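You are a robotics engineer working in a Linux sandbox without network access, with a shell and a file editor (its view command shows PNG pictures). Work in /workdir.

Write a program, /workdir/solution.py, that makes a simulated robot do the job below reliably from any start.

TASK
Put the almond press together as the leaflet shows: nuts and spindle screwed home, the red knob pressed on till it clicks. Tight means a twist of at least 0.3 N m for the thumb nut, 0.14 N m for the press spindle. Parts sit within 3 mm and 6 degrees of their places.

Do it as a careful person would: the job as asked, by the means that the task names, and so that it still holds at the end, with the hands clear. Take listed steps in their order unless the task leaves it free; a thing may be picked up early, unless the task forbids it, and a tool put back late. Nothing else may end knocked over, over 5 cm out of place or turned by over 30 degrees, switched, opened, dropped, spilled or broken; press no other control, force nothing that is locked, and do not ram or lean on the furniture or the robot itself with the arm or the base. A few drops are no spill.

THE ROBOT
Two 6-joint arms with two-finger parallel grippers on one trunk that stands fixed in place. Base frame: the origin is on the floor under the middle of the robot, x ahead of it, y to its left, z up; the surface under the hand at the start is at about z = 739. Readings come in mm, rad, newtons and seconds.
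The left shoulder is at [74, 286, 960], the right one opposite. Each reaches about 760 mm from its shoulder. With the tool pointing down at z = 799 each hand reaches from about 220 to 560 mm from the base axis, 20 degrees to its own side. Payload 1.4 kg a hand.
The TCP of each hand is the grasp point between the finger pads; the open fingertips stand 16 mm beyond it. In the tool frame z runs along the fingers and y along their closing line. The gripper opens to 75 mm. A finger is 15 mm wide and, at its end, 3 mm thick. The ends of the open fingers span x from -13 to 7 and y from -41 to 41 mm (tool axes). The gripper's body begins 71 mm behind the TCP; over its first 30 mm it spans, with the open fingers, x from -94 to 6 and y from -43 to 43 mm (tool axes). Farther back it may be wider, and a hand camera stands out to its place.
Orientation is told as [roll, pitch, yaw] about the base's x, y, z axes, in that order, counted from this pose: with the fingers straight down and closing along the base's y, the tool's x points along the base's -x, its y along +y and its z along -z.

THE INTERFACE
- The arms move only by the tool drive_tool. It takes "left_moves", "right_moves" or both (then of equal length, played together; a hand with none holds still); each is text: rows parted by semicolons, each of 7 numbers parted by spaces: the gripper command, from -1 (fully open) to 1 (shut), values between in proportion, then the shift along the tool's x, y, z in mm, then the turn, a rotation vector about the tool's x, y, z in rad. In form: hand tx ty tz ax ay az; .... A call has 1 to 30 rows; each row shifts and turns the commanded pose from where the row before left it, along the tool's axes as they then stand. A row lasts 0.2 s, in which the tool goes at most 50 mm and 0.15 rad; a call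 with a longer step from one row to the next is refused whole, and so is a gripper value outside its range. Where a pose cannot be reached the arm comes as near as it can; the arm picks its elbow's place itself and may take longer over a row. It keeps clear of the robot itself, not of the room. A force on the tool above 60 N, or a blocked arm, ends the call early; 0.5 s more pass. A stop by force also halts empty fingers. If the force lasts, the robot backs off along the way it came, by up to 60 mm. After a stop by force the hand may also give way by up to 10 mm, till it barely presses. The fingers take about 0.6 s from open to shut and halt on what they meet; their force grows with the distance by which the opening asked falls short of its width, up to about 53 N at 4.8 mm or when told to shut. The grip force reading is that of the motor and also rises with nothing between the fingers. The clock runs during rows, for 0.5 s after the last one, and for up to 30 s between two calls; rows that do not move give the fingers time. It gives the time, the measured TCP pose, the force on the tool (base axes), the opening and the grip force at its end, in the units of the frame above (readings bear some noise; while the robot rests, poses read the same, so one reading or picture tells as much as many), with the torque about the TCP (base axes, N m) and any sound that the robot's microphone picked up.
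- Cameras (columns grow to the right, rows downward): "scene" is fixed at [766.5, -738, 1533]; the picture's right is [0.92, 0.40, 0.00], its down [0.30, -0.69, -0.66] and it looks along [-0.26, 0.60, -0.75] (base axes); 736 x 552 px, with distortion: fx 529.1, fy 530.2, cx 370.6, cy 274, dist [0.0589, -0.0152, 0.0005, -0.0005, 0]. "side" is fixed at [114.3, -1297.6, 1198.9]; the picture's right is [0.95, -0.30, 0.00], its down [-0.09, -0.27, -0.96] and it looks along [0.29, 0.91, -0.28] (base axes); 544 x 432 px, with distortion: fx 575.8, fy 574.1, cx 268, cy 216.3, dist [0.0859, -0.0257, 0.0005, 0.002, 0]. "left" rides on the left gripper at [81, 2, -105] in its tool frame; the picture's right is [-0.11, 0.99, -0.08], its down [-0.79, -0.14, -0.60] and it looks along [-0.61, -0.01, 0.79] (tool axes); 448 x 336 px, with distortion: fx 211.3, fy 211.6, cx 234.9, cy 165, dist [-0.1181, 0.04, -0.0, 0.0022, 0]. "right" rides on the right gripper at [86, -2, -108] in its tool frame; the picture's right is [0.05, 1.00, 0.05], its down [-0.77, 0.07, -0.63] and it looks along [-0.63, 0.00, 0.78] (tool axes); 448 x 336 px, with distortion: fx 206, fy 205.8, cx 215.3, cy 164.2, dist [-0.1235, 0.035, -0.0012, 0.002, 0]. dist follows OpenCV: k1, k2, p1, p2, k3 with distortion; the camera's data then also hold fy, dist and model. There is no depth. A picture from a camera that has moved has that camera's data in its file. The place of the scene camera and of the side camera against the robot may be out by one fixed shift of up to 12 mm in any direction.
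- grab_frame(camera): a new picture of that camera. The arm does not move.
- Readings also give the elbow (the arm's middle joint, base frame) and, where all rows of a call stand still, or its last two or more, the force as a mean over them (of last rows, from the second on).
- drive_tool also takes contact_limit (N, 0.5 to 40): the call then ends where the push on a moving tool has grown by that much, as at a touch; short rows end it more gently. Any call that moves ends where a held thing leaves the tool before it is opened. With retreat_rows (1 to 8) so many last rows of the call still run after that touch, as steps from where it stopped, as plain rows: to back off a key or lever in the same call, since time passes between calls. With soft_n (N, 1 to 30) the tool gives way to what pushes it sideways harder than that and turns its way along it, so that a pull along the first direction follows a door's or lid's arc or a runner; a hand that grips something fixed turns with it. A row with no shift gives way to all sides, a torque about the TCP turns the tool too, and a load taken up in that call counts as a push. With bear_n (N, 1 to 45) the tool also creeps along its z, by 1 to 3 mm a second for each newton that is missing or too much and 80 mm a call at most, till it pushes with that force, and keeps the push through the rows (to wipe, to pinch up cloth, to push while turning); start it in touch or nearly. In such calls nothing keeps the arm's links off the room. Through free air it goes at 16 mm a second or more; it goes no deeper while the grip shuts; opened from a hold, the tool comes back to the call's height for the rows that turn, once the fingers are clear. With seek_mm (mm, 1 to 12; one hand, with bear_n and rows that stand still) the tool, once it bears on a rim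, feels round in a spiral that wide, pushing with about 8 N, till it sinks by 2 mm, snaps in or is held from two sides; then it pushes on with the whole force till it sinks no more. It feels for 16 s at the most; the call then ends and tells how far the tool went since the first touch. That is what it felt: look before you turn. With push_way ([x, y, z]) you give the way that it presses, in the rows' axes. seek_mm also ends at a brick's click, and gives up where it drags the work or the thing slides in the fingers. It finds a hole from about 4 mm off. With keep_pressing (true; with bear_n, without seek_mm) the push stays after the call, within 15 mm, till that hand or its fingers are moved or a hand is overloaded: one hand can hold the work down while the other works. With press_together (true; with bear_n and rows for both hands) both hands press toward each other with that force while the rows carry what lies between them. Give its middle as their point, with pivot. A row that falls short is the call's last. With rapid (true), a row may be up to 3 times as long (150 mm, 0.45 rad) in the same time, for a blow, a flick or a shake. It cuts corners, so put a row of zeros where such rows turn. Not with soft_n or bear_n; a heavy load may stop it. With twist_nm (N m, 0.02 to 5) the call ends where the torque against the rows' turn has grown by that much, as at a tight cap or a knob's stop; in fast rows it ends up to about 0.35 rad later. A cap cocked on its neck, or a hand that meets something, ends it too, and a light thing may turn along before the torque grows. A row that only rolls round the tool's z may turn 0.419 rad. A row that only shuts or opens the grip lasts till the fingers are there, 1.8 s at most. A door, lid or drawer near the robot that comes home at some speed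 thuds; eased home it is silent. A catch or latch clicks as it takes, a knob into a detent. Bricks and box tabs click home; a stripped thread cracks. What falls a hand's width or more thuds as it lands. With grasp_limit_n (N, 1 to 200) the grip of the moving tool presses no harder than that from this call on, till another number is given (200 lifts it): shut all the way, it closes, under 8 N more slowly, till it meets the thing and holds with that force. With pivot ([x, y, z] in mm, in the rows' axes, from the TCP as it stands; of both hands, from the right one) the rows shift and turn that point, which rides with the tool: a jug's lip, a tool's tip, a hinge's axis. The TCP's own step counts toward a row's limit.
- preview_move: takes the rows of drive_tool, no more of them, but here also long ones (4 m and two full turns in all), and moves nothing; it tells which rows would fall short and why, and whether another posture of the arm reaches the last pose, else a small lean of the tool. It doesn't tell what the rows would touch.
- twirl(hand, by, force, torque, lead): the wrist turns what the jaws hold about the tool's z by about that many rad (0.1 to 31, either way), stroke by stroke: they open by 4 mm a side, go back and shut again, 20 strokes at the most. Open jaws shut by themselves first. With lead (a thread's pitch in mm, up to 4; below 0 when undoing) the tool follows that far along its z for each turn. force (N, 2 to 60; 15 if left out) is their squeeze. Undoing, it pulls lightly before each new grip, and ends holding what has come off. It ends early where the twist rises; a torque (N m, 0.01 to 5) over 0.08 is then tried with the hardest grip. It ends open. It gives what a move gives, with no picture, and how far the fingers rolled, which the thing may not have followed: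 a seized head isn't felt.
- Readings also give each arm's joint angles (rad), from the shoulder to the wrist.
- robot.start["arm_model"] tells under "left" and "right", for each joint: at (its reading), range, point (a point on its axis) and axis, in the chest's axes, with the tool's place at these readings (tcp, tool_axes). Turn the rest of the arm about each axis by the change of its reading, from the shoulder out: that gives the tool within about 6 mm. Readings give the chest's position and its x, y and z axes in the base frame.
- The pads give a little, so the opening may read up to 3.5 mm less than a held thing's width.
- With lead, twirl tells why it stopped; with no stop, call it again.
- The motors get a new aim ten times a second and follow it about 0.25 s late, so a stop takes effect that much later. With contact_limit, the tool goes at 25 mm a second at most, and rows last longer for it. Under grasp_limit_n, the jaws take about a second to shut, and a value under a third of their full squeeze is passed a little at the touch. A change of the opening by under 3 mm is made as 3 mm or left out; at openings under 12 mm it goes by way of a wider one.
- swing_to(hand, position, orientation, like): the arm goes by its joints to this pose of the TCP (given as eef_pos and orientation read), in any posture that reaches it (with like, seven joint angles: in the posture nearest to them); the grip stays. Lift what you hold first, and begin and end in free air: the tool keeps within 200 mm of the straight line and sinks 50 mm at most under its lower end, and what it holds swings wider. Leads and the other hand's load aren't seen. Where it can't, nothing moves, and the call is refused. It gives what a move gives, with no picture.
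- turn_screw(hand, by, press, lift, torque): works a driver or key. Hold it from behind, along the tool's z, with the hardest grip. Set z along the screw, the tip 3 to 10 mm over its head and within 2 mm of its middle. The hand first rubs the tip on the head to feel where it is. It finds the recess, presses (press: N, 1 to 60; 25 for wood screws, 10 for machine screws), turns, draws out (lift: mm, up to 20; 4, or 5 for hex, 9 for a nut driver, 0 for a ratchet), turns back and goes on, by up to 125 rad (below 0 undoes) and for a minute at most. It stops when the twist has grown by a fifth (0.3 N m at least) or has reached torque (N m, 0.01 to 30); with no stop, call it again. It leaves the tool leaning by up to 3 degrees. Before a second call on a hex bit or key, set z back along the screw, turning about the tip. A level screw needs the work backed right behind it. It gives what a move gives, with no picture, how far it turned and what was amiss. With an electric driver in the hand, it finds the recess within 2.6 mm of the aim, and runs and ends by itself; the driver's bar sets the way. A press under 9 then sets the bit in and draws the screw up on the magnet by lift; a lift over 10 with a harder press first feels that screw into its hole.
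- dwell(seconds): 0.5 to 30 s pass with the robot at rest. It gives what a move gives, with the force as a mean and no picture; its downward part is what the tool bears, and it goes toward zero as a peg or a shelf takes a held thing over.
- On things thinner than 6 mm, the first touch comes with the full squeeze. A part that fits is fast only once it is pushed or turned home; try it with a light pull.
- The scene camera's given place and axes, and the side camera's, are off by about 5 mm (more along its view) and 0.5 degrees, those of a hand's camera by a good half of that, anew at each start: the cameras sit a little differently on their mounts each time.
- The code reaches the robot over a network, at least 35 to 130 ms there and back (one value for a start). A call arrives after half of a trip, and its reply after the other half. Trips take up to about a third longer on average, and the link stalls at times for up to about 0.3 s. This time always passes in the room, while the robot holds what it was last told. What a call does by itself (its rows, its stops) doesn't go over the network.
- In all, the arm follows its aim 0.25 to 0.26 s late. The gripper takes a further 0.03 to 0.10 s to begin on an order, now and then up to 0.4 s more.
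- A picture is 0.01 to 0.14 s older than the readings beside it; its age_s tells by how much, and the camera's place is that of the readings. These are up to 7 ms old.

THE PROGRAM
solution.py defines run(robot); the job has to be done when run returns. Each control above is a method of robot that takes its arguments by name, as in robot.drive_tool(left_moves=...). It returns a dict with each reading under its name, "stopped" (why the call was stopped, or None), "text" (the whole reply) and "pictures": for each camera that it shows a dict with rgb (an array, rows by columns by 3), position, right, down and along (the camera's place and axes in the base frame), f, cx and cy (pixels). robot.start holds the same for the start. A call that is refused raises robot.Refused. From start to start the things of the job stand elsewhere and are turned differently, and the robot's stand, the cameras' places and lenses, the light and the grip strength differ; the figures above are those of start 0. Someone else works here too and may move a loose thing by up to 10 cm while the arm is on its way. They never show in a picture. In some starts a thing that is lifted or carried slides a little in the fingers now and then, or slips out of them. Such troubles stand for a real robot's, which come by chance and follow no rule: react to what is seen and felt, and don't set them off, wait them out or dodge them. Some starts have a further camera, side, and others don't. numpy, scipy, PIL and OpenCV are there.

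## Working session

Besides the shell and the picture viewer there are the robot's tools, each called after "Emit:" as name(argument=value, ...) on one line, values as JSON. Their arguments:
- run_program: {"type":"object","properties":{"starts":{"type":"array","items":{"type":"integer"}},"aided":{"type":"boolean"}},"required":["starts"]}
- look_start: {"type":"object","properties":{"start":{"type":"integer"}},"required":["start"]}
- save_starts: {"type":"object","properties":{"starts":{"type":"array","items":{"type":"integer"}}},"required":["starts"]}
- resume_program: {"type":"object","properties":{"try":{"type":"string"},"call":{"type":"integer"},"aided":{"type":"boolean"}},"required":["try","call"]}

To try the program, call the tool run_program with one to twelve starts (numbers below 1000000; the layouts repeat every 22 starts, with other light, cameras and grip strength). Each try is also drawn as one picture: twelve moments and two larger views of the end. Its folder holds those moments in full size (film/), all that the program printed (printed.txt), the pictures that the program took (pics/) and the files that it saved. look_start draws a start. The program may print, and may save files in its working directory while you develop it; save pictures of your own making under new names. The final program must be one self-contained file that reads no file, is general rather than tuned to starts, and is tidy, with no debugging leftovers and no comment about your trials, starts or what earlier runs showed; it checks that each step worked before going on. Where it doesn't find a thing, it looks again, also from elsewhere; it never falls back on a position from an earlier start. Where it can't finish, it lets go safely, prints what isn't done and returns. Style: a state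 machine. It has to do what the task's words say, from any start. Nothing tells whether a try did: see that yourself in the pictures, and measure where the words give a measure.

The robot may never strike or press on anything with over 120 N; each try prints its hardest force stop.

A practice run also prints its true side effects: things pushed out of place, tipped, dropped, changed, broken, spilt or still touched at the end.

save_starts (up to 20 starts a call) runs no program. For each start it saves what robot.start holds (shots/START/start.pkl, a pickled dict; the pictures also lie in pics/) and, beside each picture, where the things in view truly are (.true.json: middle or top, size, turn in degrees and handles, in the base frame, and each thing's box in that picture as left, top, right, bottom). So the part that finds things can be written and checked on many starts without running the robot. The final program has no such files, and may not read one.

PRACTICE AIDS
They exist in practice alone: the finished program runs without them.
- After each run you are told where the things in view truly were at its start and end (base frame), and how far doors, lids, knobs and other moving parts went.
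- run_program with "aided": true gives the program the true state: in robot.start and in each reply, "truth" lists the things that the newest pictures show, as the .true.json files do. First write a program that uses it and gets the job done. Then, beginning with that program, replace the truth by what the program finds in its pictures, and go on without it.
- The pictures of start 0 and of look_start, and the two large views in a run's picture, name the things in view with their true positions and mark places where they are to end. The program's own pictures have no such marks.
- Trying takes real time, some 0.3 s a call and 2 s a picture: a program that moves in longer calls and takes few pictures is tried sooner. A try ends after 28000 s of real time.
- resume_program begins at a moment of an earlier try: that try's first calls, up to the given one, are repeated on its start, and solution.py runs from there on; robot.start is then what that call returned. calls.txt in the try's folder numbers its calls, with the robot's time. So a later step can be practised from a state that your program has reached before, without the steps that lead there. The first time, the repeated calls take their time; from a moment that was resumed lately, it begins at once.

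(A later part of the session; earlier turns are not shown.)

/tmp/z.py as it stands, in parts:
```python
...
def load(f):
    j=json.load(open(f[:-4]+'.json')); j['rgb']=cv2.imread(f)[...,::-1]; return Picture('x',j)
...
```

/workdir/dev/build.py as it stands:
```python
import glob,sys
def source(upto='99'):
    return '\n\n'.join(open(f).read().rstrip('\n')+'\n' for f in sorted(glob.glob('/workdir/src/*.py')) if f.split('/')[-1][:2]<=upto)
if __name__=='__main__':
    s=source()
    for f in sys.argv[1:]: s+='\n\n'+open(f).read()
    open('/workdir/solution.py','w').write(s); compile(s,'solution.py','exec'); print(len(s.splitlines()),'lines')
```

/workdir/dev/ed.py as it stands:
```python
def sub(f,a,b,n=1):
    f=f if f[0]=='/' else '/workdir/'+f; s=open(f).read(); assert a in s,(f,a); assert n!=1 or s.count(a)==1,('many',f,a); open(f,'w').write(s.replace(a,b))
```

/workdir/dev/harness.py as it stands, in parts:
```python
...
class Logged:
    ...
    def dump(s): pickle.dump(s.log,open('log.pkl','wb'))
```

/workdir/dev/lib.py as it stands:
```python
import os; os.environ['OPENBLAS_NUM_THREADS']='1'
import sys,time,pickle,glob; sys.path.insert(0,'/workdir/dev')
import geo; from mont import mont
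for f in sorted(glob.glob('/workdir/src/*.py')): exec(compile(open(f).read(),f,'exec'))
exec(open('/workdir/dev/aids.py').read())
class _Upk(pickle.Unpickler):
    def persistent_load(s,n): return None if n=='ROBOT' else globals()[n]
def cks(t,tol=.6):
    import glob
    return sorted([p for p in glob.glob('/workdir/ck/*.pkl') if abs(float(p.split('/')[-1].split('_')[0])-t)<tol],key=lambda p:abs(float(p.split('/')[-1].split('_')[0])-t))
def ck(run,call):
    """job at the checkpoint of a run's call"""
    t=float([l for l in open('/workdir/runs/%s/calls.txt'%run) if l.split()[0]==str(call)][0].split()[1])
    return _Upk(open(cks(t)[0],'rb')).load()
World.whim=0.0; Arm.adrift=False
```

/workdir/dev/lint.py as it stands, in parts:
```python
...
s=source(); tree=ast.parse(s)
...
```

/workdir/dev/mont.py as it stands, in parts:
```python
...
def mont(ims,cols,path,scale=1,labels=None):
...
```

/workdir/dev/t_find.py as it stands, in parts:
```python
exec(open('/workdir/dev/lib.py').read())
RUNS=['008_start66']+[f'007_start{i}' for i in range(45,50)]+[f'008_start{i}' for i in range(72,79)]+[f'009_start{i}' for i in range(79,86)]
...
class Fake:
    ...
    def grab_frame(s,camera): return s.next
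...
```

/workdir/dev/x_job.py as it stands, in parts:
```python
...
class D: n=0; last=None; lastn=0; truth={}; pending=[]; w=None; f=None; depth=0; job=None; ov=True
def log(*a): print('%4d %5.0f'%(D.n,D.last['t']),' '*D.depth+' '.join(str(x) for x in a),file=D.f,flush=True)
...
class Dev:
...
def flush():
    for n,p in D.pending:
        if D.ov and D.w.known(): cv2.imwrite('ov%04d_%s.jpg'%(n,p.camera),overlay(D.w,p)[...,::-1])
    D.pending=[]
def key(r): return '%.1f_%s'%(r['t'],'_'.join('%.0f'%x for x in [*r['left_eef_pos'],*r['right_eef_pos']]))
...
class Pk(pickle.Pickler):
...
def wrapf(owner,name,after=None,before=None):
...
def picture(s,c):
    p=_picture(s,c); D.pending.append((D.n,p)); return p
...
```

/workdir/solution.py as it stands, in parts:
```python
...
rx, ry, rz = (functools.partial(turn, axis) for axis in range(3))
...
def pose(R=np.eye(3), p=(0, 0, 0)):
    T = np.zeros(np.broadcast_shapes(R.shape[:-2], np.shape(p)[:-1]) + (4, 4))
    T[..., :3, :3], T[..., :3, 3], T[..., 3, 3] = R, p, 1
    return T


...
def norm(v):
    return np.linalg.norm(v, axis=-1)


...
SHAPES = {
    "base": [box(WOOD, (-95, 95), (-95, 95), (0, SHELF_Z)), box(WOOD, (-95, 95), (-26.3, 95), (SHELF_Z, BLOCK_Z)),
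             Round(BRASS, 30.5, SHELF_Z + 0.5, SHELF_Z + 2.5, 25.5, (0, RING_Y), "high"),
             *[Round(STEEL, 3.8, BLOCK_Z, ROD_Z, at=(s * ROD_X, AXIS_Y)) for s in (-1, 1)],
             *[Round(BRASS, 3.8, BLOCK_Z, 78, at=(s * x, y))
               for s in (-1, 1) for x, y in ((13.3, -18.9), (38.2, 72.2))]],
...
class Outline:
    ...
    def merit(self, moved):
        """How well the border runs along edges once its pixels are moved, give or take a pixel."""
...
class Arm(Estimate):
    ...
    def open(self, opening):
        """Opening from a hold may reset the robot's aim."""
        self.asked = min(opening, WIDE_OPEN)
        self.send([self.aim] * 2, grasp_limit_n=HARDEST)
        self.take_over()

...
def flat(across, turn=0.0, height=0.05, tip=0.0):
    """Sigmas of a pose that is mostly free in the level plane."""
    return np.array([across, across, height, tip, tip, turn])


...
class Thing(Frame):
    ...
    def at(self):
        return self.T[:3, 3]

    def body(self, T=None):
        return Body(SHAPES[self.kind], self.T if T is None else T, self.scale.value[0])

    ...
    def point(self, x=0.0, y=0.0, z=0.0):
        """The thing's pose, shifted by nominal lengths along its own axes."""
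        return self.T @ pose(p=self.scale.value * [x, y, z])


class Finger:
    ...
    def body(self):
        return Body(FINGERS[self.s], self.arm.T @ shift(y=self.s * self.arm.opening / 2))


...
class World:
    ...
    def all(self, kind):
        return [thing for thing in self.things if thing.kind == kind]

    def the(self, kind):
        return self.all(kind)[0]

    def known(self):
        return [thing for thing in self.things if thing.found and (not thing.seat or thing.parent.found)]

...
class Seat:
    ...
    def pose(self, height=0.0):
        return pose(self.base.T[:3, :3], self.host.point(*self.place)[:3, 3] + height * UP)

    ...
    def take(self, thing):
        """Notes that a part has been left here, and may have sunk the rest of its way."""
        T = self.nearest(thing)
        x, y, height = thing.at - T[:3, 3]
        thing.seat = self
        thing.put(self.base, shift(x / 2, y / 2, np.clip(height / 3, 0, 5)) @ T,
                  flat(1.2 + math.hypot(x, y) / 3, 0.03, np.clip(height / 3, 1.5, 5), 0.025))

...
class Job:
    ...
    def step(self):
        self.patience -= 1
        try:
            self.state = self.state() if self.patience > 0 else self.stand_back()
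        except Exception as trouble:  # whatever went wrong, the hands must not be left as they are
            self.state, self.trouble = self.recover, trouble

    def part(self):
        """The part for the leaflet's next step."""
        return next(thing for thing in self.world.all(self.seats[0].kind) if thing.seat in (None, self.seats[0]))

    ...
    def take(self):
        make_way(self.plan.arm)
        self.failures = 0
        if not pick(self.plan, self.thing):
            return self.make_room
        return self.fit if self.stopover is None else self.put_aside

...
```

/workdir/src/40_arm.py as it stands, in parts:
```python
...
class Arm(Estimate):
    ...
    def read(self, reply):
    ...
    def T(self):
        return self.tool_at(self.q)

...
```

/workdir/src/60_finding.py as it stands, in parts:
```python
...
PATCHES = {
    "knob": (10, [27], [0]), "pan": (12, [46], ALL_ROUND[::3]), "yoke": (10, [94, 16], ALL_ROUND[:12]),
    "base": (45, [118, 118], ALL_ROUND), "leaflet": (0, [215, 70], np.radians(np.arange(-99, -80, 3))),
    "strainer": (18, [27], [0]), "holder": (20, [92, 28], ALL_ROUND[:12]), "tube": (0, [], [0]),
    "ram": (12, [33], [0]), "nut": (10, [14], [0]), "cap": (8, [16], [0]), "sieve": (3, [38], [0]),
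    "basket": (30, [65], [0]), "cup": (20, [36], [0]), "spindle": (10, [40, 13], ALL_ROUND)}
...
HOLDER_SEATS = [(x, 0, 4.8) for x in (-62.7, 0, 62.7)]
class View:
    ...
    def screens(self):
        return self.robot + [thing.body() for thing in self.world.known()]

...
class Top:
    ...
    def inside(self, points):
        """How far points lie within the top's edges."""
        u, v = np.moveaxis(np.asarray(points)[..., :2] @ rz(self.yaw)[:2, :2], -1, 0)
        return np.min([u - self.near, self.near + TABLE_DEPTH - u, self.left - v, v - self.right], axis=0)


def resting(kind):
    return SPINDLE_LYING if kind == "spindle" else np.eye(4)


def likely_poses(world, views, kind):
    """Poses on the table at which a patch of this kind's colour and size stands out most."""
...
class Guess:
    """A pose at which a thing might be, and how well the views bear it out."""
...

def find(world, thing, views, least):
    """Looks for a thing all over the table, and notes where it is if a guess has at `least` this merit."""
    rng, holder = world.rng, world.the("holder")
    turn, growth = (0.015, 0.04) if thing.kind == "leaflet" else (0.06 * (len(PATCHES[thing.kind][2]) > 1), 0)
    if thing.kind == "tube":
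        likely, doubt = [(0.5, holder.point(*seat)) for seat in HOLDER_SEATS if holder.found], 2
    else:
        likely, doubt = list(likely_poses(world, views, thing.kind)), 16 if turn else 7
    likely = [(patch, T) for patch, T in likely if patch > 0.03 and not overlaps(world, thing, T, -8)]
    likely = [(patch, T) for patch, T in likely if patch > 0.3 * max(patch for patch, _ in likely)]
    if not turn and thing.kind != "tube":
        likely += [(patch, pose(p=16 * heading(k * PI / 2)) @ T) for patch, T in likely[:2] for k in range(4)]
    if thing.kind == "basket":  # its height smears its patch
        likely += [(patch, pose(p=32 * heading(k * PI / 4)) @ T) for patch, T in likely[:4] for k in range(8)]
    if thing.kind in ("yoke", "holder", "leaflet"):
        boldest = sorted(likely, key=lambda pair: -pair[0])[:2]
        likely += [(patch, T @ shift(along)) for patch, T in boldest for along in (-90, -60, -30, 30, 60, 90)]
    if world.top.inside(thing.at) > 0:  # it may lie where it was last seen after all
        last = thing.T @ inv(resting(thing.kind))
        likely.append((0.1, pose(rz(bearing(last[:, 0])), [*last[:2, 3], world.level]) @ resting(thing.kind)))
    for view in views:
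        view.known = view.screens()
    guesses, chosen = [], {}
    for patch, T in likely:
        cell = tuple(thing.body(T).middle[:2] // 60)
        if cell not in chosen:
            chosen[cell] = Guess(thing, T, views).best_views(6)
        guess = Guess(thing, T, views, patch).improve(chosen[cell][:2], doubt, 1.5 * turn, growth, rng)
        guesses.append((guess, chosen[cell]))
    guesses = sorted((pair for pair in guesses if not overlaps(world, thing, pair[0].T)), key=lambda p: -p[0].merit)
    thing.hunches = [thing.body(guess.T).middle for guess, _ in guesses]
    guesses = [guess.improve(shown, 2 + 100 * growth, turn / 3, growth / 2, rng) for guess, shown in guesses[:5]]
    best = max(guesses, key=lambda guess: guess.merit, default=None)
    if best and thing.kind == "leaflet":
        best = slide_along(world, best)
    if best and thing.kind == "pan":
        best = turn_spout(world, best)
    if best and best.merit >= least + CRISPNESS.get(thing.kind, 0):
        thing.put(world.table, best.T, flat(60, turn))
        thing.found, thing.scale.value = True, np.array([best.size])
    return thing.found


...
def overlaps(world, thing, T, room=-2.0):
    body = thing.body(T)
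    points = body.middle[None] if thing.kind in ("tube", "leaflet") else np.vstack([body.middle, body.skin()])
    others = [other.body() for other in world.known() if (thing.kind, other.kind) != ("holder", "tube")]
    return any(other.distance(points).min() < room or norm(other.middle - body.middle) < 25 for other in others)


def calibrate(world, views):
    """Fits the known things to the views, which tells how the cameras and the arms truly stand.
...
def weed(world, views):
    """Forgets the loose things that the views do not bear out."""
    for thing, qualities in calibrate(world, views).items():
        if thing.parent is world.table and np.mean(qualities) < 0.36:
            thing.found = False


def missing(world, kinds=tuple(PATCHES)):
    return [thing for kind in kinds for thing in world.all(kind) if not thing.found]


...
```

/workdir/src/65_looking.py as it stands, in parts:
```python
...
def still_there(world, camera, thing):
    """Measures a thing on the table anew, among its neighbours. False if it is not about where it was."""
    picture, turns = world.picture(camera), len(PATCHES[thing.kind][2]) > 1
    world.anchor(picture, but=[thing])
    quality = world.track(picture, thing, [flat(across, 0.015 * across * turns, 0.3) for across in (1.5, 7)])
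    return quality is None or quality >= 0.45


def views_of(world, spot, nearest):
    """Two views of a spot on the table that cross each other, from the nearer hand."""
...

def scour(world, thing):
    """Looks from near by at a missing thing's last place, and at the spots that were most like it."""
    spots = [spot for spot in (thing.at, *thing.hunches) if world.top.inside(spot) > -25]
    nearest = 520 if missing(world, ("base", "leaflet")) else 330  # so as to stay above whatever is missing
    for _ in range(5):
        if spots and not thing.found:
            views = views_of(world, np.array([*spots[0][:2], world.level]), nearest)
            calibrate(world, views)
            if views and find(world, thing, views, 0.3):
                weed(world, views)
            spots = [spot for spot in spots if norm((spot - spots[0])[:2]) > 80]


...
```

```bash
cd /workdir && cat > /tmp/e.py <<'EOF'
import sys; sys.path.insert(0,'/workdir/dev')
from ed import sub
F='/workdir/src/60_finding.py'
sub(F,'''def find(world, thing, views, least):
    """Looks for a thing all over the table, and notes where it is if a guess has at `least` this merit."""
    rng, holder = world.rng, world.the("holder")
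    turn, growth = (0.015, 0.04) if thing.kind == "leaflet" else (0.06 * (len(PATCHES[thing.kind][2]) > 1), 0)
    if thing.kind == "tube":
        likely, doubt = [(0.5, holder.point(*seat)) for seat in HOLDER_SEATS if holder.found], 2
    else:
        likely, doubt = list(likely_poses(world, views, thing.kind)), 16 if turn else 7
    likely = [(patch, T) for patch, T in likely if patch > 0.03 and not overlaps(world, thing, T, -8)]
    likely = [(patch, T) for patch, T in likely if patch > 0.3 * max(patch for patch, _ in likely)]
    if not turn and thing.kind != "tube":
''','''def is_round(thing):
    return len(PATCHES[thing.kind][2]) == 1


def on_table(world, thing, views):
    """The poses all over the table at which to try a thing, each with the strength of its patch."""
    holder = world.the("holder")
    if thing.kind == "tube":
        likely = [(0.5, holder.point(*seat)) for seat in HOLDER_SEATS if holder.found]
    else:
        likely = list(likely_poses(world, views, thing.kind))
    likely = [(patch, T) for patch, T in likely if patch > 0.03 and not overlaps(world, thing, T, -8)]
    likely = [(patch, T) for patch, T in likely if patch > 0.3 * max(patch for patch, _ in likely)]
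    if is_round(thing) and thing.kind != "tube":
''')
sub(F,'''@ resting(thing.kind)))
    for view in views:
        view.known = view.screens()
    guesses, chosen = [], {}
''','''@ resting(thing.kind)))
    return likely


def on_top_of(world, thing, host):
    """The same all over the flat tops of another thing, on which it may have fallen."""
    boxes = [solid.corners for solid in SHAPES[host.kind] if isinstance(solid, Hull)]
    poses = [host.point(x, y, high[2]) for low, *_, high in boxes
             for x in np.arange(low[0] + 8, high[0], 16) for y in np.arange(low[1] + 8, high[1], 16)]
    return [(0.1, T) for T in poses if not overlaps(world, thing, T, -8)]


def find(world, thing, views, least, host=None):
    """Looks for a thing on the table or on a host, and notes where it is if a guess has at `least` this merit."""
    rng, likely = world.rng, on_top_of(world, thing, host) if host else on_table(world, thing, views)
    turn, growth = (0.015, 0.04) if thing.kind == "leaflet" else (0 if is_round(thing) else 0.06, 0)
    doubt = 2 if thing.kind == "tube" else 16 if turn else 7
    for view in views:
        view.known = view.screens()
    guesses, chosen = [], {}
''')
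L='/workdir/src/65_looking.py'
sub(L,'''    picture, turns = world.picture(camera), len(PATCHES[thing.kind][2]) > 1
''','''    picture, turns = world.picture(camera), not is_round(thing)
''')
sub(L,'''def scour(world, thing):
    """Looks from near by at a missing thing's last place, and at the spots that were most like it."""
    spots = [spot for spot in (thing.at, *thing.hunches) if world.top.inside(spot) > -25]
    nearest = 520 if missing(world, ("base", "leaflet")) else 330  # so as to stay above whatever is missing
    for _ in range(5):
        if spots and not thing.found:
            views = views_of(world, np.array([*spots[0][:2], world.level]), nearest)
            calibrate(world, views)
            if views and find(world, thing, views, 0.3):
                weed(world, views)
            spots = [spot for spot in spots if norm((spot - spots[0])[:2]) > 80]
''','''def peer_at(world, thing, spot, host=None):
    """Looks for a missing thing from near a spot."""
    nearest = 520 if missing(world, ("base", "leaflet")) else 330  # so as to stay above whatever is missing
    views = views_of(world, np.array([*spot[:2], host.body().middle[2] if host else world.level]), nearest)
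    calibrate(world, views)
    if views and find(world, thing, views, 0.3, host):
        weed(world, views)


def scour(world, thing):
    """Looks closely at a missing thing's last place, at the spots that were most like it, and on other things."""
    spots = [spot for spot in (thing.at, *thing.hunches) if world.top.inside(spot) > -25]
    hosts = [host for host in world.known() if host.kind in ("holder", "base", "yoke") and is_round(thing)]
    hosts.sort(key=lambda host: norm((host.at - thing.at)[:2]))
    for _ in range(5):
        if spots and not thing.found:
            peer_at(world, thing, spots[0])
            spots = [spot for spot in spots if norm((spot - spots[0])[:2]) > 80]
    for host in hosts:
        if host.found and not thing.found:
            peer_at(world, thing, host.at, host)
''')
EOF
python3 /tmp/e.py && grep -n "PATCHES\[" src/*.py
cat > dev/x_half.py <<'EOF'
# resume a PLAIN run with a half-built press: job set up from given true places
HALF=dict(level=739.,done=10,base=(353,-106,-149),spindle=(643,-161,None),knob=(372,-398,0),holder=(590,-365,-85),nut2=(377,-314,0),lost=(585,-370,80))
_Job=Job
def half(R):
    job=_Job(R); w=job.world; D.w=w; D.job=job; L=HALF['level']
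    def put(t,x,y,a): t.put(w.table,pose(rz(np.radians(a)),[x,y,L]),flat(5,.02)); t.found=True
    for k in ('base','knob','holder'): put(w.the(k),*HALF[k])
    put(w.all('nut')[1],*HALF['nut2'])
    for _ in range(HALF['done']):
        t=job.part(); s=job.seats[0]; t.put(w.table,s.pose(),np.zeros(6)); t.found=True; s.take(t); job.seats.pop(0)
    x,y,h=HALF['lost']; w.the('nut').put(w.table,pose(p=[x,y,L+h]),np.zeros(6))
    return job
wrapf(G,'find',lambda r,w,t,v,l,host=None:(t.kind,host and host.kind,r,t.at.round()))
def run(robot):
    D.f=open('dev.log','w'); D.robot=R=Dev(robot); D.last=robot.start
    job=half(R)
    try:
        while job.state:
            flush(); w=job.world; w.reply={k:v for k,v in w.reply.items() if k!='pictures'}
            path='/workdir/ck/%s.pkl'%key(D.last)
            if D.n and not os.path.exists(path): Pk(open(path,'wb')).dump((job,D.lastn,D.truth))
            log('== %s %s (ck %d) cpu %.0f'%(job.state.__name__,job.thing.kind if job.thing else '',D.lastn,time.process_time()))
            if job.state.__name__=='screw': break
            job.step()
    except Exception: log(traceback.format_exc()); print(traceback.format_exc()[-300:])
    flush(); log('END')
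_find=find
def find(w,t,v,l,host=None):
    if host:
        for x in v: x.reply={k:u for k,u in x.reply.items() if k!='pictures'}
        Pk(open('/workdir/cache/perch_%d.pkl'%D.n,'wb')).dump((w,t,v,host))
    return _find(w,t,v,l,host)
EOF
python3 dev/build.py && python3 dev/lint.py && python3 dev/t_find.py 341 342 343 2>&1 | tail -8; python3 dev/build.py dev/x_job.py dev/x_half.py
```

```text
src/60_finding.py:132:    height, halves, yaws = PATCHES[kind]
src/60_finding.py:198:    return len(PATCHES[thing.kind][2]) == 1
2803 lines
unused local edges eye
2803 lines; over 120: 0 over 125: 0 over 130: 0 max 120
341 32s ds 0.007 z -4.6 err [-3.  3.] [0.8 1.2] leaf [nan nan] 0.98 0.51 missing [] wrong [] top 1 260 530
342 37s ds 0.004 z -2.5 err [-1.  0.] [0.8 0.9] leaf [nan nan] 1.04 0.49 missing [] wrong [] top 7 280 755
343 38s ds -0.000 z -4.1 err [-3.  2.] [0.7 0.9] leaf [nan nan] 1.00 0.53 missing [] wrong [] top 12 225 775
2932 lines
```

Emit:
resume_program(try="056_start198", call=509, aided=true)

```text
start 198: the program crashed; ended at 866 s after 0 calls; force stops 0; side effects: none; picture: runs/057_start198/film.png
truly, at the start (base frame, mm): press base middle [476.0, -94.0, 839.0], turned -166.0 degrees; catch cup middle [309.0, -40.0, 757.0], turned 131.0 degrees; cup strainer middle [254.0, 220.0, 752.0], turned -147.0 degrees; drip pan middle [413.0, 134.0, 751.0], turned -70.0 degrees; sieve plate middle [290.0, 366.0, 749.0], turned 52.0 degrees; pulp basket middle [429.0, 373.0, 768.0], turned -8.0 degrees; press ram middle [589.0, 248.0, 772.0], turned -91.0 degrees; thrust cap middle [690.0, -434.0, 746.0], turned -46.0 degrees; press yoke middle [465.0, -355.0, 749.0], turned -73.0 degrees; spacer tube middle [585.0, -302.0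, 794.0], turned -168.0 degrees; spacer tube middle [590.0, -365.0, 794.0], turned -8.0 degrees; press spindle middle [643.0, -161.0, 750.0], turned -49.0 degrees; press knob middle [372.0, -398.0, 747.0], turned 142.0 degrees; thumb nut middle [377.0, -314.0, 747.0], turned 87.0 degrees; thumb nut middle [576.0, -518.0, 747.0], turned 36.0 degrees; spindle holder middle [590.0, -365.0, 753.0], turned -85.0 degrees
truly, at the end (base frame, mm): press base middle [353.0, -106.0, 839.0], turned -149.0 degrees; catch cup middle [322.0, -55.0, 779.0], turned 132.0 degrees; cup strainer middle [323.0, -55.0, 794.0], turned -134.0 degrees; drip pan middle [360.0, -118.0, 823.0], turned -149.0 degrees; sieve plate middle [371.0, -136.0, 825.0], turned -66.0 degrees; pulp basket middle [371.0, -136.0, 849.0], turned -35.0 degrees; press ram middle [371.0, -135.0, 852.0], turned -130.0 degrees; thrust cap middle [372.0, -134.0, 883.0], turned -15.0 degrees; press yoke middle [371.0, -135.0, 922.0], turned 31.0 degrees; spacer tube middle [306.0, -172.0, 862.0], turned -129.0 degrees; spacer tube middle [435.0, -96.0, 862.0], turned 17.0 degrees; press spindle middle [643.0, -161.0, 750.0], turned -50.0 degrees; press knob middle [372.0, -398.0, 747.0], turned 142.0 degrees; thumb nut middle [377.0, -314.0, 747.0], turned 87.0 degrees; thumb nut middle [598.0, -400.0, 776.0], turned 52.0 degrees; spindle holder middle [590.0, -365.0, 753.0], turned -86.0 degrees
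Traceback (most recent call last):
  File "solution.py", line 2916, in run
    job=half(R)
  File "solution.py", line 2905, in half
    job=_Job(R); w=job.world; D.w=w; D.job=job; L=HALF['level']
  File "solution.py", line 2621, in __init__
    self.world = world = World(robot)
                         ~~~~~^^^^^^^
  File "solution.py", line 1035, in __init__
    self.arms = {side: Arm(self, side, start) for side in SHOULDER}
                       ~~~^^^^^^^^^^^^^^^^^^^
  File "solution.py", line 718, in __init__
    self.lens = Picture(side, reply["pictures"][side])
                              ~~~~~~~~~~~~~~~~~^^^^^^
KeyError: 'left'
```

```bash
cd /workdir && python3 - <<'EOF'
import sys; sys.path.insert(0,'/workdir/dev')
from ed import sub
sub('/workdir/dev/x_half.py',"    job=_Job(R);","    R.start=dict(R.start,pictures={c:R.r.grab_frame(camera=c)['pictures'][c] for c in ('left','right','scene','side')})\n    job=_Job(R);")
EOF
python3 dev/build.py dev/x_job.py dev/x_half.py
```

```text
2933 lines
```

Emit:
resume_program(try="056_start198", call=509, aided=true)

```text
start 198: the program ran to its end; ended at 1143 s after 123 calls; force stops 0; side effects: none; picture: runs/058_start198/film.png
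truly, at the start (base frame, mm): press base middle [476.0, -94.0, 839.0], turned -166.0 degrees; catch cup middle [309.0, -40.0, 757.0], turned 131.0 degrees; cup strainer middle [254.0, 220.0, 752.0], turned -147.0 degrees; drip pan middle [413.0, 134.0, 751.0], turned -70.0 degrees; sieve plate middle [290.0, 366.0, 749.0], turned 52.0 degrees; pulp basket middle [429.0, 373.0, 768.0], turned -8.0 degrees; press ram middle [589.0, 248.0, 772.0], turned -91.0 degrees; thrust cap middle [690.0, -434.0, 746.0], turned -46.0 degrees; press yoke middle [465.0, -355.0, 749.0], turned -73.0 degrees; spacer tube middle [585.0, -302.0, 794.0], turned -168.0 degrees; spacer tube middle [590.0, -365.0, 794.0], turned -8.0 degrees; press spindle middle [643.0, -161.0, 750.0], turned -49.0 degrees; press knob middle [372.0, -398.0, 747.0], turned 142.0 degrees; thumb nut middle [377.0, -314.0, 747.0], turned 87.0 degrees; thumb nut middle [576.0, -518.0, 747.0], turned 36.0 degrees; spindle holder middle [590.0, -365.0, 753.0], turned -85.0 degrees
truly, at the end (base frame, mm): press base middle [353.0, -106.0, 839.0], turned -149.0 degrees; catch cup middle [322.0, -55.0, 779.0], turned 132.0 degrees; cup strainer middle [323.0, -55.0, 794.0], turned -134.0 degrees; drip pan middle [360.0, -118.0, 823.0], turned -149.0 degrees; pulp basket middle [371.0, -136.0, 849.0], turned -35.0 degrees; press ram middle [371.0, -135.0, 852.0], turned -130.0 degrees; thrust cap middle [372.0, -134.0, 883.0], turned -15.0 degrees; press yoke middle [371.0, -135.0, 922.0], turned 31.0 degrees; spacer tube middle [306.0, -172.0, 862.0], turned -129.0 degrees; spacer tube middle [435.0, -96.0, 862.0], turned 17.0 degrees; press spindle middle [643.0, -161.0, 750.0], turned -50.0 degrees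; press knob middle [372.0, -398.0, 747.0], turned 142.0 degrees; thumb nut middle [377.0, -314.0, 747.0], turned 87.0 degrees; thumb nut middle [598.0, -400.0, 776.0], turned 52.0 degrees
Not fitted: nut, nut, spindle, knob. Last trouble: the nut is not to be seen.
```

```bash
cd /workdir; grep -v "look_at" runs/058_start198/dev.log | cut -c1-170 | tail -60; ls -la cache/perch*
```

```text
   0   866 == look_round  (ck 0) cpu 1
  31   919  < find ('nut', None, False, array([ 585., -370.,  819.]))
  31   919  < weed missing ['leaflet', 'nut', 'spindle'] wrong []
  31   919  < find ('leaflet', None, True, array([695., 198., 742.]))
  31   919  < find ('nut', None, False, array([ 585., -370.,  822.]))
  31   919  < find ('spindle', None, True, array([ 632., -195.,  747.]))
  31   919  < weed missing ['nut'] wrong []
  31   919  < find ('nut', None, False, array([ 585., -370.,  821.]))
  31   919  < weed missing ['nut'] wrong []
  31   919 < survey size 1.000 level 740.8 base at [ 354. -107.  741.] lean 0.0 | relerr [ 0.8 -1.5  1.8] tilt 0 yaw -149.0/-149
  60   992  < find ('nut', None, False, array([ 585., -370.,  821.]))
  60   992  < weed missing ['nut'] wrong []
  60   992  < find ('nut', None, False, array([ 585., -370.,  821.]))
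  60   992  < weed missing ['nut'] wrong []
  60   992  < find ('nut', None, False, array([ 585., -370.,  821.]))
  60   992  < weed missing ['nut'] wrong []
  60   992 < survey size 1.003 level 740.7 base at [ 353. -108.  741.] lean 0.0 | relerr [ 0.2 -1.8  2. ] tilt 0 yaw -149.0/-149
  89  1059  < find ('nut', None, False, array([ 585., -370.,  821.]))
  89  1059  < weed missing ['nut'] wrong []
  89  1059  < find ('nut', None, False, array([ 585., -370.,  820.]))
  89  1059  < weed missing ['nut'] wrong []
  89  1059  < find ('nut', None, False, array([ 585., -370.,  819.]))
  89  1059  < weed missing ['nut'] wrong []
  89  1059 < survey size 1.005 level 738.9 base at [ 353. -107.  739.] lean 0.0 | relerr [ 0.2 -0.6  0.5] tilt 0 yaw -149.0/-149
  89  1059 == look_closer  (ck 89) cpu 59
  96  1088 < find ('nut', None, False, array([ 585., -370.,  819.]))
 100  1100 < find ('nut', None, False, array([ 585., -370.,  819.]))
 104  1110 < find ('nut', 'holder', False, array([ 585., -370.,  819.]))
 108  1120 < find ('nut', 'yoke', False, array([ 585., -370.,  818.]))
 112  1130 < find ('nut', 'base', False, array([ 585., -370.,  818.]))
 112  1130 == stand_back  (ck 111) cpu 64
 119  1143 END
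-rw-r--r-- 1 agent agent 23580436 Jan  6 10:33 cache/perch_104.pkl
-rw-r--r-- 1 agent agent 18013473 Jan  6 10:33 cache/perch_108.pkl
-rw-r--r-- 1 agent agent 18014395 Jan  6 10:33 cache/perch_112.pkl
```

```bash
cd /workdir && cat > dev/t_perch.py <<'EOF'
exec(open('/workdir/dev/lib.py').read())
_imp=Guess.improve
ims=[]
for n in sys.argv[1:]:
    w,t,V,host=_Upk(open(f'/workdir/cache/perch_{n}.pkl','rb')).load()
    rec=[]
    def imp(s,views,across,*a):
        r=_imp(s,views,across,*a); rec.append((across,round(s.merit,2),s.T[:3,3].round(),overlaps(w,t,s.T))); return r
    Guess.improve=imp
    r=find(w,t,V,0.3,host); print(n,host.kind,r,len(rec),host.at)
    for x in sorted(rec,key=lambda x:-x[1])[:8]: print('  ',x)
    if r: print(dict((k.kind,np.round(v,2)) for k,v in calibrate(w,V).items() if k is t))
    ims+=[np.clip(v.picture.rgb-12,0,255).astype('uint8') for v in V]
mont(ims[:2],2,'/workdir/v/a.png',1.4,['']*2)
EOF
python3 dev/t_perch.py 104 108 112
```

```text
104 holder False 37 [ 590.15 -366.49  738.92]
   (7, np.float64(0.24), array([ 600., -400.,  767.]), False)
   (2, np.float64(0.24), array([ 600., -400.,  767.]), False)
   (7, np.float64(0.23), array([ 598., -399.,  767.]), False)
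   (7, np.float64(0.23), array([ 598., -398.,  767.]), False)
   (2, np.float64(0.23), array([ 598., -399.,  767.]), False)
   (2, np.float64(0.23), array([ 597., -398.,  767.]), False)
   (2, np.float64(0.23), array([ 596., -399.,  767.]), False)
   (7, np.float64(0.22), array([ 595., -399.,  767.]), False)
108 yoke False 25 [ 371.37 -135.43  912.28]
   (7, np.float64(0.13), array([ 365., -137.,  925.]), True)
   (7, np.float64(0.13), array([ 361., -138.,  925.]), True)
   (7, np.float64(0.11), array([ 361., -140.,  925.]), True)
   (7, np.float64(0.03), array([ 348., -179.,  925.]), False)
   (7, np.float64(0.02), array([ 350., -177.,  925.]), False)
   (2, np.float64(0.0), array([ 350., -179.,  925.]), False)
   (2, np.float64(-0.01), array([ 348., -180.,  925.]), False)
   (7, np.float64(-0.05), array([ 311., -203.,  925.]), False)
112 base False 134 [ 353.23 -106.23  738.03]
   (2, np.float64(0.11), array([ 331., -228.,  809.]), False)
   (7, np.float64(0.1), array([ 330., -228.,  809.]), False)
   (2, np.float64(0.1), array([ 330., -227.,  809.]), False)
   (2, np.float64(0.1), array([ 331., -227.,  809.]), False)
   (7, np.float64(0.09), array([ 408., -143.,  809.]), True)
   (7, np.float64(0.09), array([ 345., -133.,  809.]), True)
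   (7, np.float64(0.09), array([ 331., -227.,  809.]), False)
   (2, np.float64(0.09), array([ 331., -227.,  809.]), False)
```

View /workdir/v/a.png

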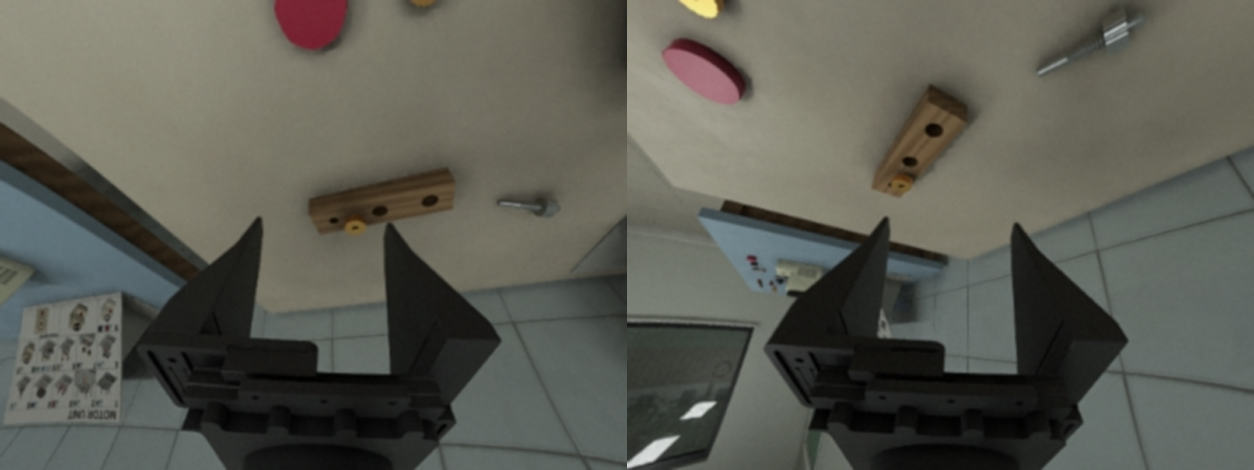

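```bash
cd /workdir && python3 - <<'EOF'
import sys; sys.path.insert(0,'/workdir/dev')
from ed import sub
L='/workdir/src/65_looking.py'
sub(L,'''    """Looks for a missing thing from near a spot."""
    nearest = 520 if missing(world, ("base", "leaflet")) else 330  # so as to stay above whatever is missing
    views = views_of(world, np.array([*spot[:2], host.body().middle[2] if host else world.level]), nearest)
    calibrate(world, views)
    if views and find(world, thing, views, 0.3, host):
''','''    """Looks for a thing from near a spot, yet from above whatever is missing. On a host it stands out less."""
    views = views_of(world, spot, 520 if missing(world, ("base", "leaflet")) else 230 if host else 330)
    calibrate(world, views)
    if views and find(world, thing, views, 0.18 if host else 0.3, host):
''')
sub(L,'''            peer_at(world, thing, spots[0])
''','''            peer_at(world, thing, np.array([*spots[0][:2], world.level]))
''')
sub('/workdir/dev/t_perch.py','0.3,host','0.18,host')
EOF
python3 dev/t_perch.py 104 | tail -2; grep -n "TONES" -A6 src/20_picture.py | head -20; cat > dev/stop.py <<'EOF'
def stop_at(job): return job.state.__name__=='screw'
wrapf(G,'find',lambda r,w,t,v,l,host=None:(t.kind,host and host.kind,r,t.at.round()))
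_find=find
def find(w,t,v,l,host=None):
    if host:
        for x in v: x.reply={k:u for k,u in x.reply.items() if k!='pictures'}
        Pk(open('/workdir/cache/perch_%d.pkl'%D.n,'wb')).dump((w,t,v,host))
    return _find(w,t,v,l,host)
EOF
python3 dev/build.py dev/x_job.py; grep -n " 105[89]\.[0-9] s" runs/058_start198/calls.txt
```

```text
   (7, np.float64(0.22), array([ 595., -399.,  767.]), False)
{'nut': array([0.79, 0.67])}
6:TONES = np.array([
7-    [0.0, 0.0, 0.0], [-0.15, 0.3, 0.55], [0.05, 0.2, 1.2], [0.0, -0.1, -0.25], [-0.6, -0.85, -0.1],
8-    [-0.5, 1.6, 0.7], [-0.9, -0.07, -0.2], [0.0, -0.03, -0.1], [-0.3, 0.05, 0.1], [-0.7, -0.08, -0.3],
9-    [0.7, 0.0, 0.0]])
10-
11-
12-class Picture:
--
107:        due = TONES[self.stuff[1]] - TONES[self.stuff[0]]
108-        self.signed = norm(due) > 0.55
109-        if body.solids is SHAPES["nut"]:  # a glint washes the tint out of its top
110-            self.signed &= ~picture.glare[tuple(self.pixels.astype(int).T[::-1])]
111-        self.due = np.where(self.signed[:, None], unit(due), [1.0, 0.0, 0.0])
112-
113-    def __len__(self):
2897 lines
602:602 1059.4 s drive_tool
```

```bash
cd /workdir && rm -f dev/stop.py && python3 dev/build.py dev/x_job.py dev/x_half.py
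```

```text
2932 lines
```

Emit:
resume_program(try="056_start198", call=509, aided=true)

```text
start 198: the program ran to its end; ended at 1443 s after 270 calls; force stops 0; side effects: none; picture: runs/059_start198/film.png
truly, at the start (base frame, mm): press base middle [476.0, -94.0, 839.0], turned -166.0 degrees; catch cup middle [309.0, -40.0, 757.0], turned 131.0 degrees; cup strainer middle [254.0, 220.0, 752.0], turned -147.0 degrees; drip pan middle [413.0, 134.0, 751.0], turned -70.0 degrees; sieve plate middle [290.0, 366.0, 749.0], turned 52.0 degrees; pulp basket middle [429.0, 373.0, 768.0], turned -8.0 degrees; press ram middle [589.0, 248.0, 772.0], turned -91.0 degrees; thrust cap middle [690.0, -434.0, 746.0], turned -46.0 degrees; press yoke middle [465.0, -355.0, 749.0], turned -73.0 degrees; spacer tube middle [585.0, -302.0, 794.0], turned -168.0 degrees; spacer tube middle [590.0, -365.0, 794.0], turned -8.0 degrees; press spindle middle [643.0, -161.0, 750.0], turned -49.0 degrees; press knob middle [372.0, -398.0, 747.0], turned 142.0 degrees; thumb nut middle [377.0, -314.0, 747.0], turned 87.0 degrees; thumb nut middle [576.0, -518.0, 747.0], turned 36.0 degrees; spindle holder middle [590.0, -365.0, 753.0], turned -85.0 degrees
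truly, at the end (base frame, mm): press base middle [353.0, -106.0, 839.0], turned -149.0 degrees; catch cup middle [322.0, -55.0, 779.0], turned 132.0 degrees; cup strainer middle [323.0, -55.0, 794.0], turned -134.0 degrees; drip pan middle [360.0, -118.0, 823.0], turned -149.0 degrees; pulp basket middle [371.0, -136.0, 849.0], turned -35.0 degrees; press ram middle [371.0, -135.0, 852.0], turned -130.0 degrees; thrust cap middle [372.0, -134.0, 883.0], turned -15.0 degrees; press yoke middle [371.0, -135.0, 922.0], turned 31.0 degrees; spacer tube middle [306.0, -172.0, 862.0], turned -129.0 degrees; spacer tube middle [435.0, -96.0, 862.0], turned 17.0 degrees; press spindle middle [643.0, -161.0, 750.0], turned -50.0 degrees; press knob middle [372.0, -398.0, 747.0], turned 142.0 degrees; thumb nut middle [377.0, -314.0, 747.0], turned 87.0 degrees; thumb nut middle [435.0, -96.0, 942.0], turned 100.0 degrees; spindle holder middle [590.0, -365.0, 753.0], turned -86.0 degrees
```

```bash
cd /workdir; grep -E "==|find|TROUBLE|still_there|grasp|drive_tool" runs/059_start198/dev.log | cut -c1-170 | tail -n +14 | head -70
```

```text
  72  1039  < find ('nut', None, False, array([ 313., -728.,  742.]))
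 105  1105   < find ('nut', None, False, array([ 313., -728.,  742.]))
 105  1105   < find ('nut', None, False, array([ 313., -728.,  742.]))
 105  1105   < find ('nut', None, False, array([ 313., -728.,  741.]))
 105  1105 == make_room nut (ck 105) cpu 62
 105  1105 == look_round nut (ck 105) cpu 62
 136  1173  < find ('nut', None, False, array([ 313., -728.,  740.]))
 136  1173  < find ('nut', None, False, array([ 313., -728.,  740.]))
 136  1173  < find ('nut', None, False, array([ 313., -728.,  740.]))
 165  1242  < find ('nut', None, False, array([ 313., -728.,  739.]))
 165  1242  < find ('nut', None, False, array([ 313., -728.,  739.]))
 165  1242  < find ('nut', None, False, array([ 313., -728.,  739.]))
 194  1308  < find ('nut', None, False, array([ 313., -728.,  739.]))
 194  1308  < find ('nut', None, False, array([ 313., -728.,  739.]))
 194  1308  < find ('nut', None, False, array([ 313., -728.,  739.]))
 194  1308 == look_closer nut (ck 194) cpu 112
 201  1339 < find ('nut', None, False, array([ 313., -728.,  738.]))
 205  1350 < find ('nut', 'holder', True, array([ 599., -401.,  766.]))
 205  1350 == make_room nut (ck 204) cpu 114
 205  1350 == choose nut (ck 204) cpu 114
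 205  1350 == take nut (ck 204) cpu 114
 207  1355 < still_there (True, 'nut at [ 598. -402.  766.] lean 0.0 | relerr [ 0.2 -1.2 -1.4] tilt 0 yaw 52.0/-86', 'size 1.007 level 737.7')
 213  1366 < grasp right miss [0.8 0.6 0.9] open 27.2 tilt 20 q [-0.2  1.1  0.9  0.8  0.   0.1] F [ 6.4 -1.   0.5] M [-0.07, 0.05, 0.05]
 214  1369 == fit nut (ck 214) cpu 114
 215  1369 < still_there (True, 'base at [ 352. -107.  738.] lean 0.0 | relerr [-0.8 -0.9 -0.5] tilt 0 yaw -149.0/-149', 'size 1.006 level 737.8')
 263  1442 == check nut (ck 263) cpu 120
 266  1442 == screw nut (ck 263) cpu 120
```

```bash
cd /workdir && python3 dev/build.py; for f in runs/0[2-5]*/dev.log; do awk -v r=$(basename $(dirname $f)) '/ == /{s=$4" "$5; if($4=="take")n++} /left the tool/ && /\[drive_tool\]/{print r, $1, "take#"n, s}' $f; done | sort -u | awk '{print}' | column -c 200; ls -d runs/0[3-5]*/dev.log | wc -l
```

```text
2802 lines
46bash: column: command not found
```

```bash
cd /workdir && for f in runs/0[0-5]*/dev.log; do awk -v r=$(basename $(dirname $f)) '/ == /{s=$4" "$5; if($4=="take")n++} /left the tool/ && /\[drive_tool\]/{printf "%s c%s t#%s %s; ", r, $1, n, s}' $f; done; echo; grep -l "== tick_off knob" runs/*/dev.log | wc -l
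```

```text
018_start28 c564 t# screw nut; 023_start101 c117 t#4 draw_base nut; 023_start101 c149 t#4 draw_base base; 023_start101 c676 t#18 screw nut; 023_start101 c695 t#18 screw nut; 023_start101 c841 t#19 screw nut; 023_start101 c849 t#19 screw nut; 023_start101 c857 t#19 screw nut; 023_start101 c864 t#19 screw nut; 023_start101 c871 t#19 screw nut; 023_start101 c878 t#19 screw nut; 023_start101 c885 t#19 screw nut; 023_start101 c892 t#19 screw nut; 023_start101 c899 t#19 screw nut; 023_start101 c906 t#19 screw nut; 023_start101 c913 t#19 screw nut; 023_start101 c920 t#19 screw nut; 023_start101 c927 t#19 screw nut; 023_start101 c934 t#19 screw nut; 023_start101 c941 t#19 screw nut; 023_start101 c948 t#19 screw nut; 023_start89 c46 t# draw_base (ck; 023_start98 c184 t#5 fit sieve; 023_start98 c556 t#14 screw nut; 023_start98 c581 t#14 screw nut; 023_start98 c600 t#14 screw nut; 023_start98 c631 t#14 screw nut; 023_start98 c638 t#14 screw nut; 023_start98 c766 t#15 screw nut; 023_start98 c783 t#15 screw nut; 023_start98 c821 t#15 screw nut; 023_start98 c828 t#15 screw nut; 023_start98 c835 t#15 screw nut; 023_start98 c842 t#15 screw nut; 023_start98 c849 t#15 screw nut; 023_start98 c856 t#15 screw nut; 023_start98 c863 t#15 screw nut; 023_start98 c870 t#15 screw nut; 023_start98 c885 t#15 screw nut; 023_start99 c591 t#14 screw nut; 023_start99 c730 t#15 screw nut; 026_start104 c148 t#3 pull strainer; 026_start104 c172 t#3 pull strainer; 026_start107 c98 t#3 draw_base ram; 026_start107 c616 t#14 screw nut; 027_start112 c497 t#12 screw nut; 027_start117 c544 t#13 screw nut; 027_start117 c551 t#13 screw nut; 028_start117 c556 t#14 screw nut; 029_start114 c643 t#14 screw nut; 029_start114 c656 t#14 screw nut; 029_start114 c821 t#17 take spindle; 029_start114 c880 t#21 put_aside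 spindle; 029_start118 c83 t#2 put_aside spindle; 029_start118 c201 t#4 draw_base base; 029_start118 c334 t#7 fit pan; 030_start118 c205 t# draw_base base; 035_start125 c652 t#15 screw nut; 035_start125 c931 t#19 take spindle; 035_start127 c582 t#14 screw nut; 035_start127 c714 t#15 screw nut; 037_start124 c831 t#17 screw nut; 037_start128 c603 t#12 screw nut; 037_start140 c92 t#2 draw_base spindle; 037_start140 c121 t#2 draw_base base; 039_start156 c799 t#12 screw nut; 039_start156 c819 t#12 screw nut; 039_start21 c584 t#11 screw nut; 047_start166 c910 t#21 screw nut; 051_start171 c881 t#17 screw nut; 051_start175 c568 t#12 screw nut; 051_start179 c92 t#2 draw_base nut; 051_start179 c958 t#13 screw nut; 051_start179 c965 t#13 screw nut; 052_start176 c371 t#1 fit cap; 055_start186 c911 t#18 take nut; 055_start186 c1101 t#20 screw nut; 055_start186 c1164 t#21 take spindle; 055_start187 c795 t#15 screw nut; 055_start187 c803 t#15 screw nut; 055_start188 c656 t#15 screw nut; 055_start189 c141 t#5 draw_base nut; 055_start189 c174 t#5 draw_base base; 055_start189 c1011 t#21 screw nut; 055_start190 c668 t#13 screw nut; 055_start191 c83 t#4 take nut; 055_start191 c155 t#6 draw_base nut; 055_start192 c994 t#19 fit spindle; 055_start193 c80 t#3 put_aside nut; 055_start193 c207 t#5 take cup; 055_start193 c955 t#17 screw nut; 055_start194 c326 t#8 take cap; 055_start195 c57 t#2 take sieve; 
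43
```

```bash
cd /workdir && python3 dev/build.py && python3 dev/lint.py && cp solution.py cache/solution_060.py && rm -f cache/perch_1{08,12}.pkl; grep -c "pickle\|open(" solution.py; df -h /workdir | tail -1; free -m | head -2
```

```text
2802 lines
unused local edges eye
2802 lines; over 120: 0 over 125: 0 over 130: 0 max 120
5
/dev/vda        252G   29G   53G  36% /
               total        used        free      shared  buff/cache   available
Mem:            3983         392        3351          13         513        3591
```

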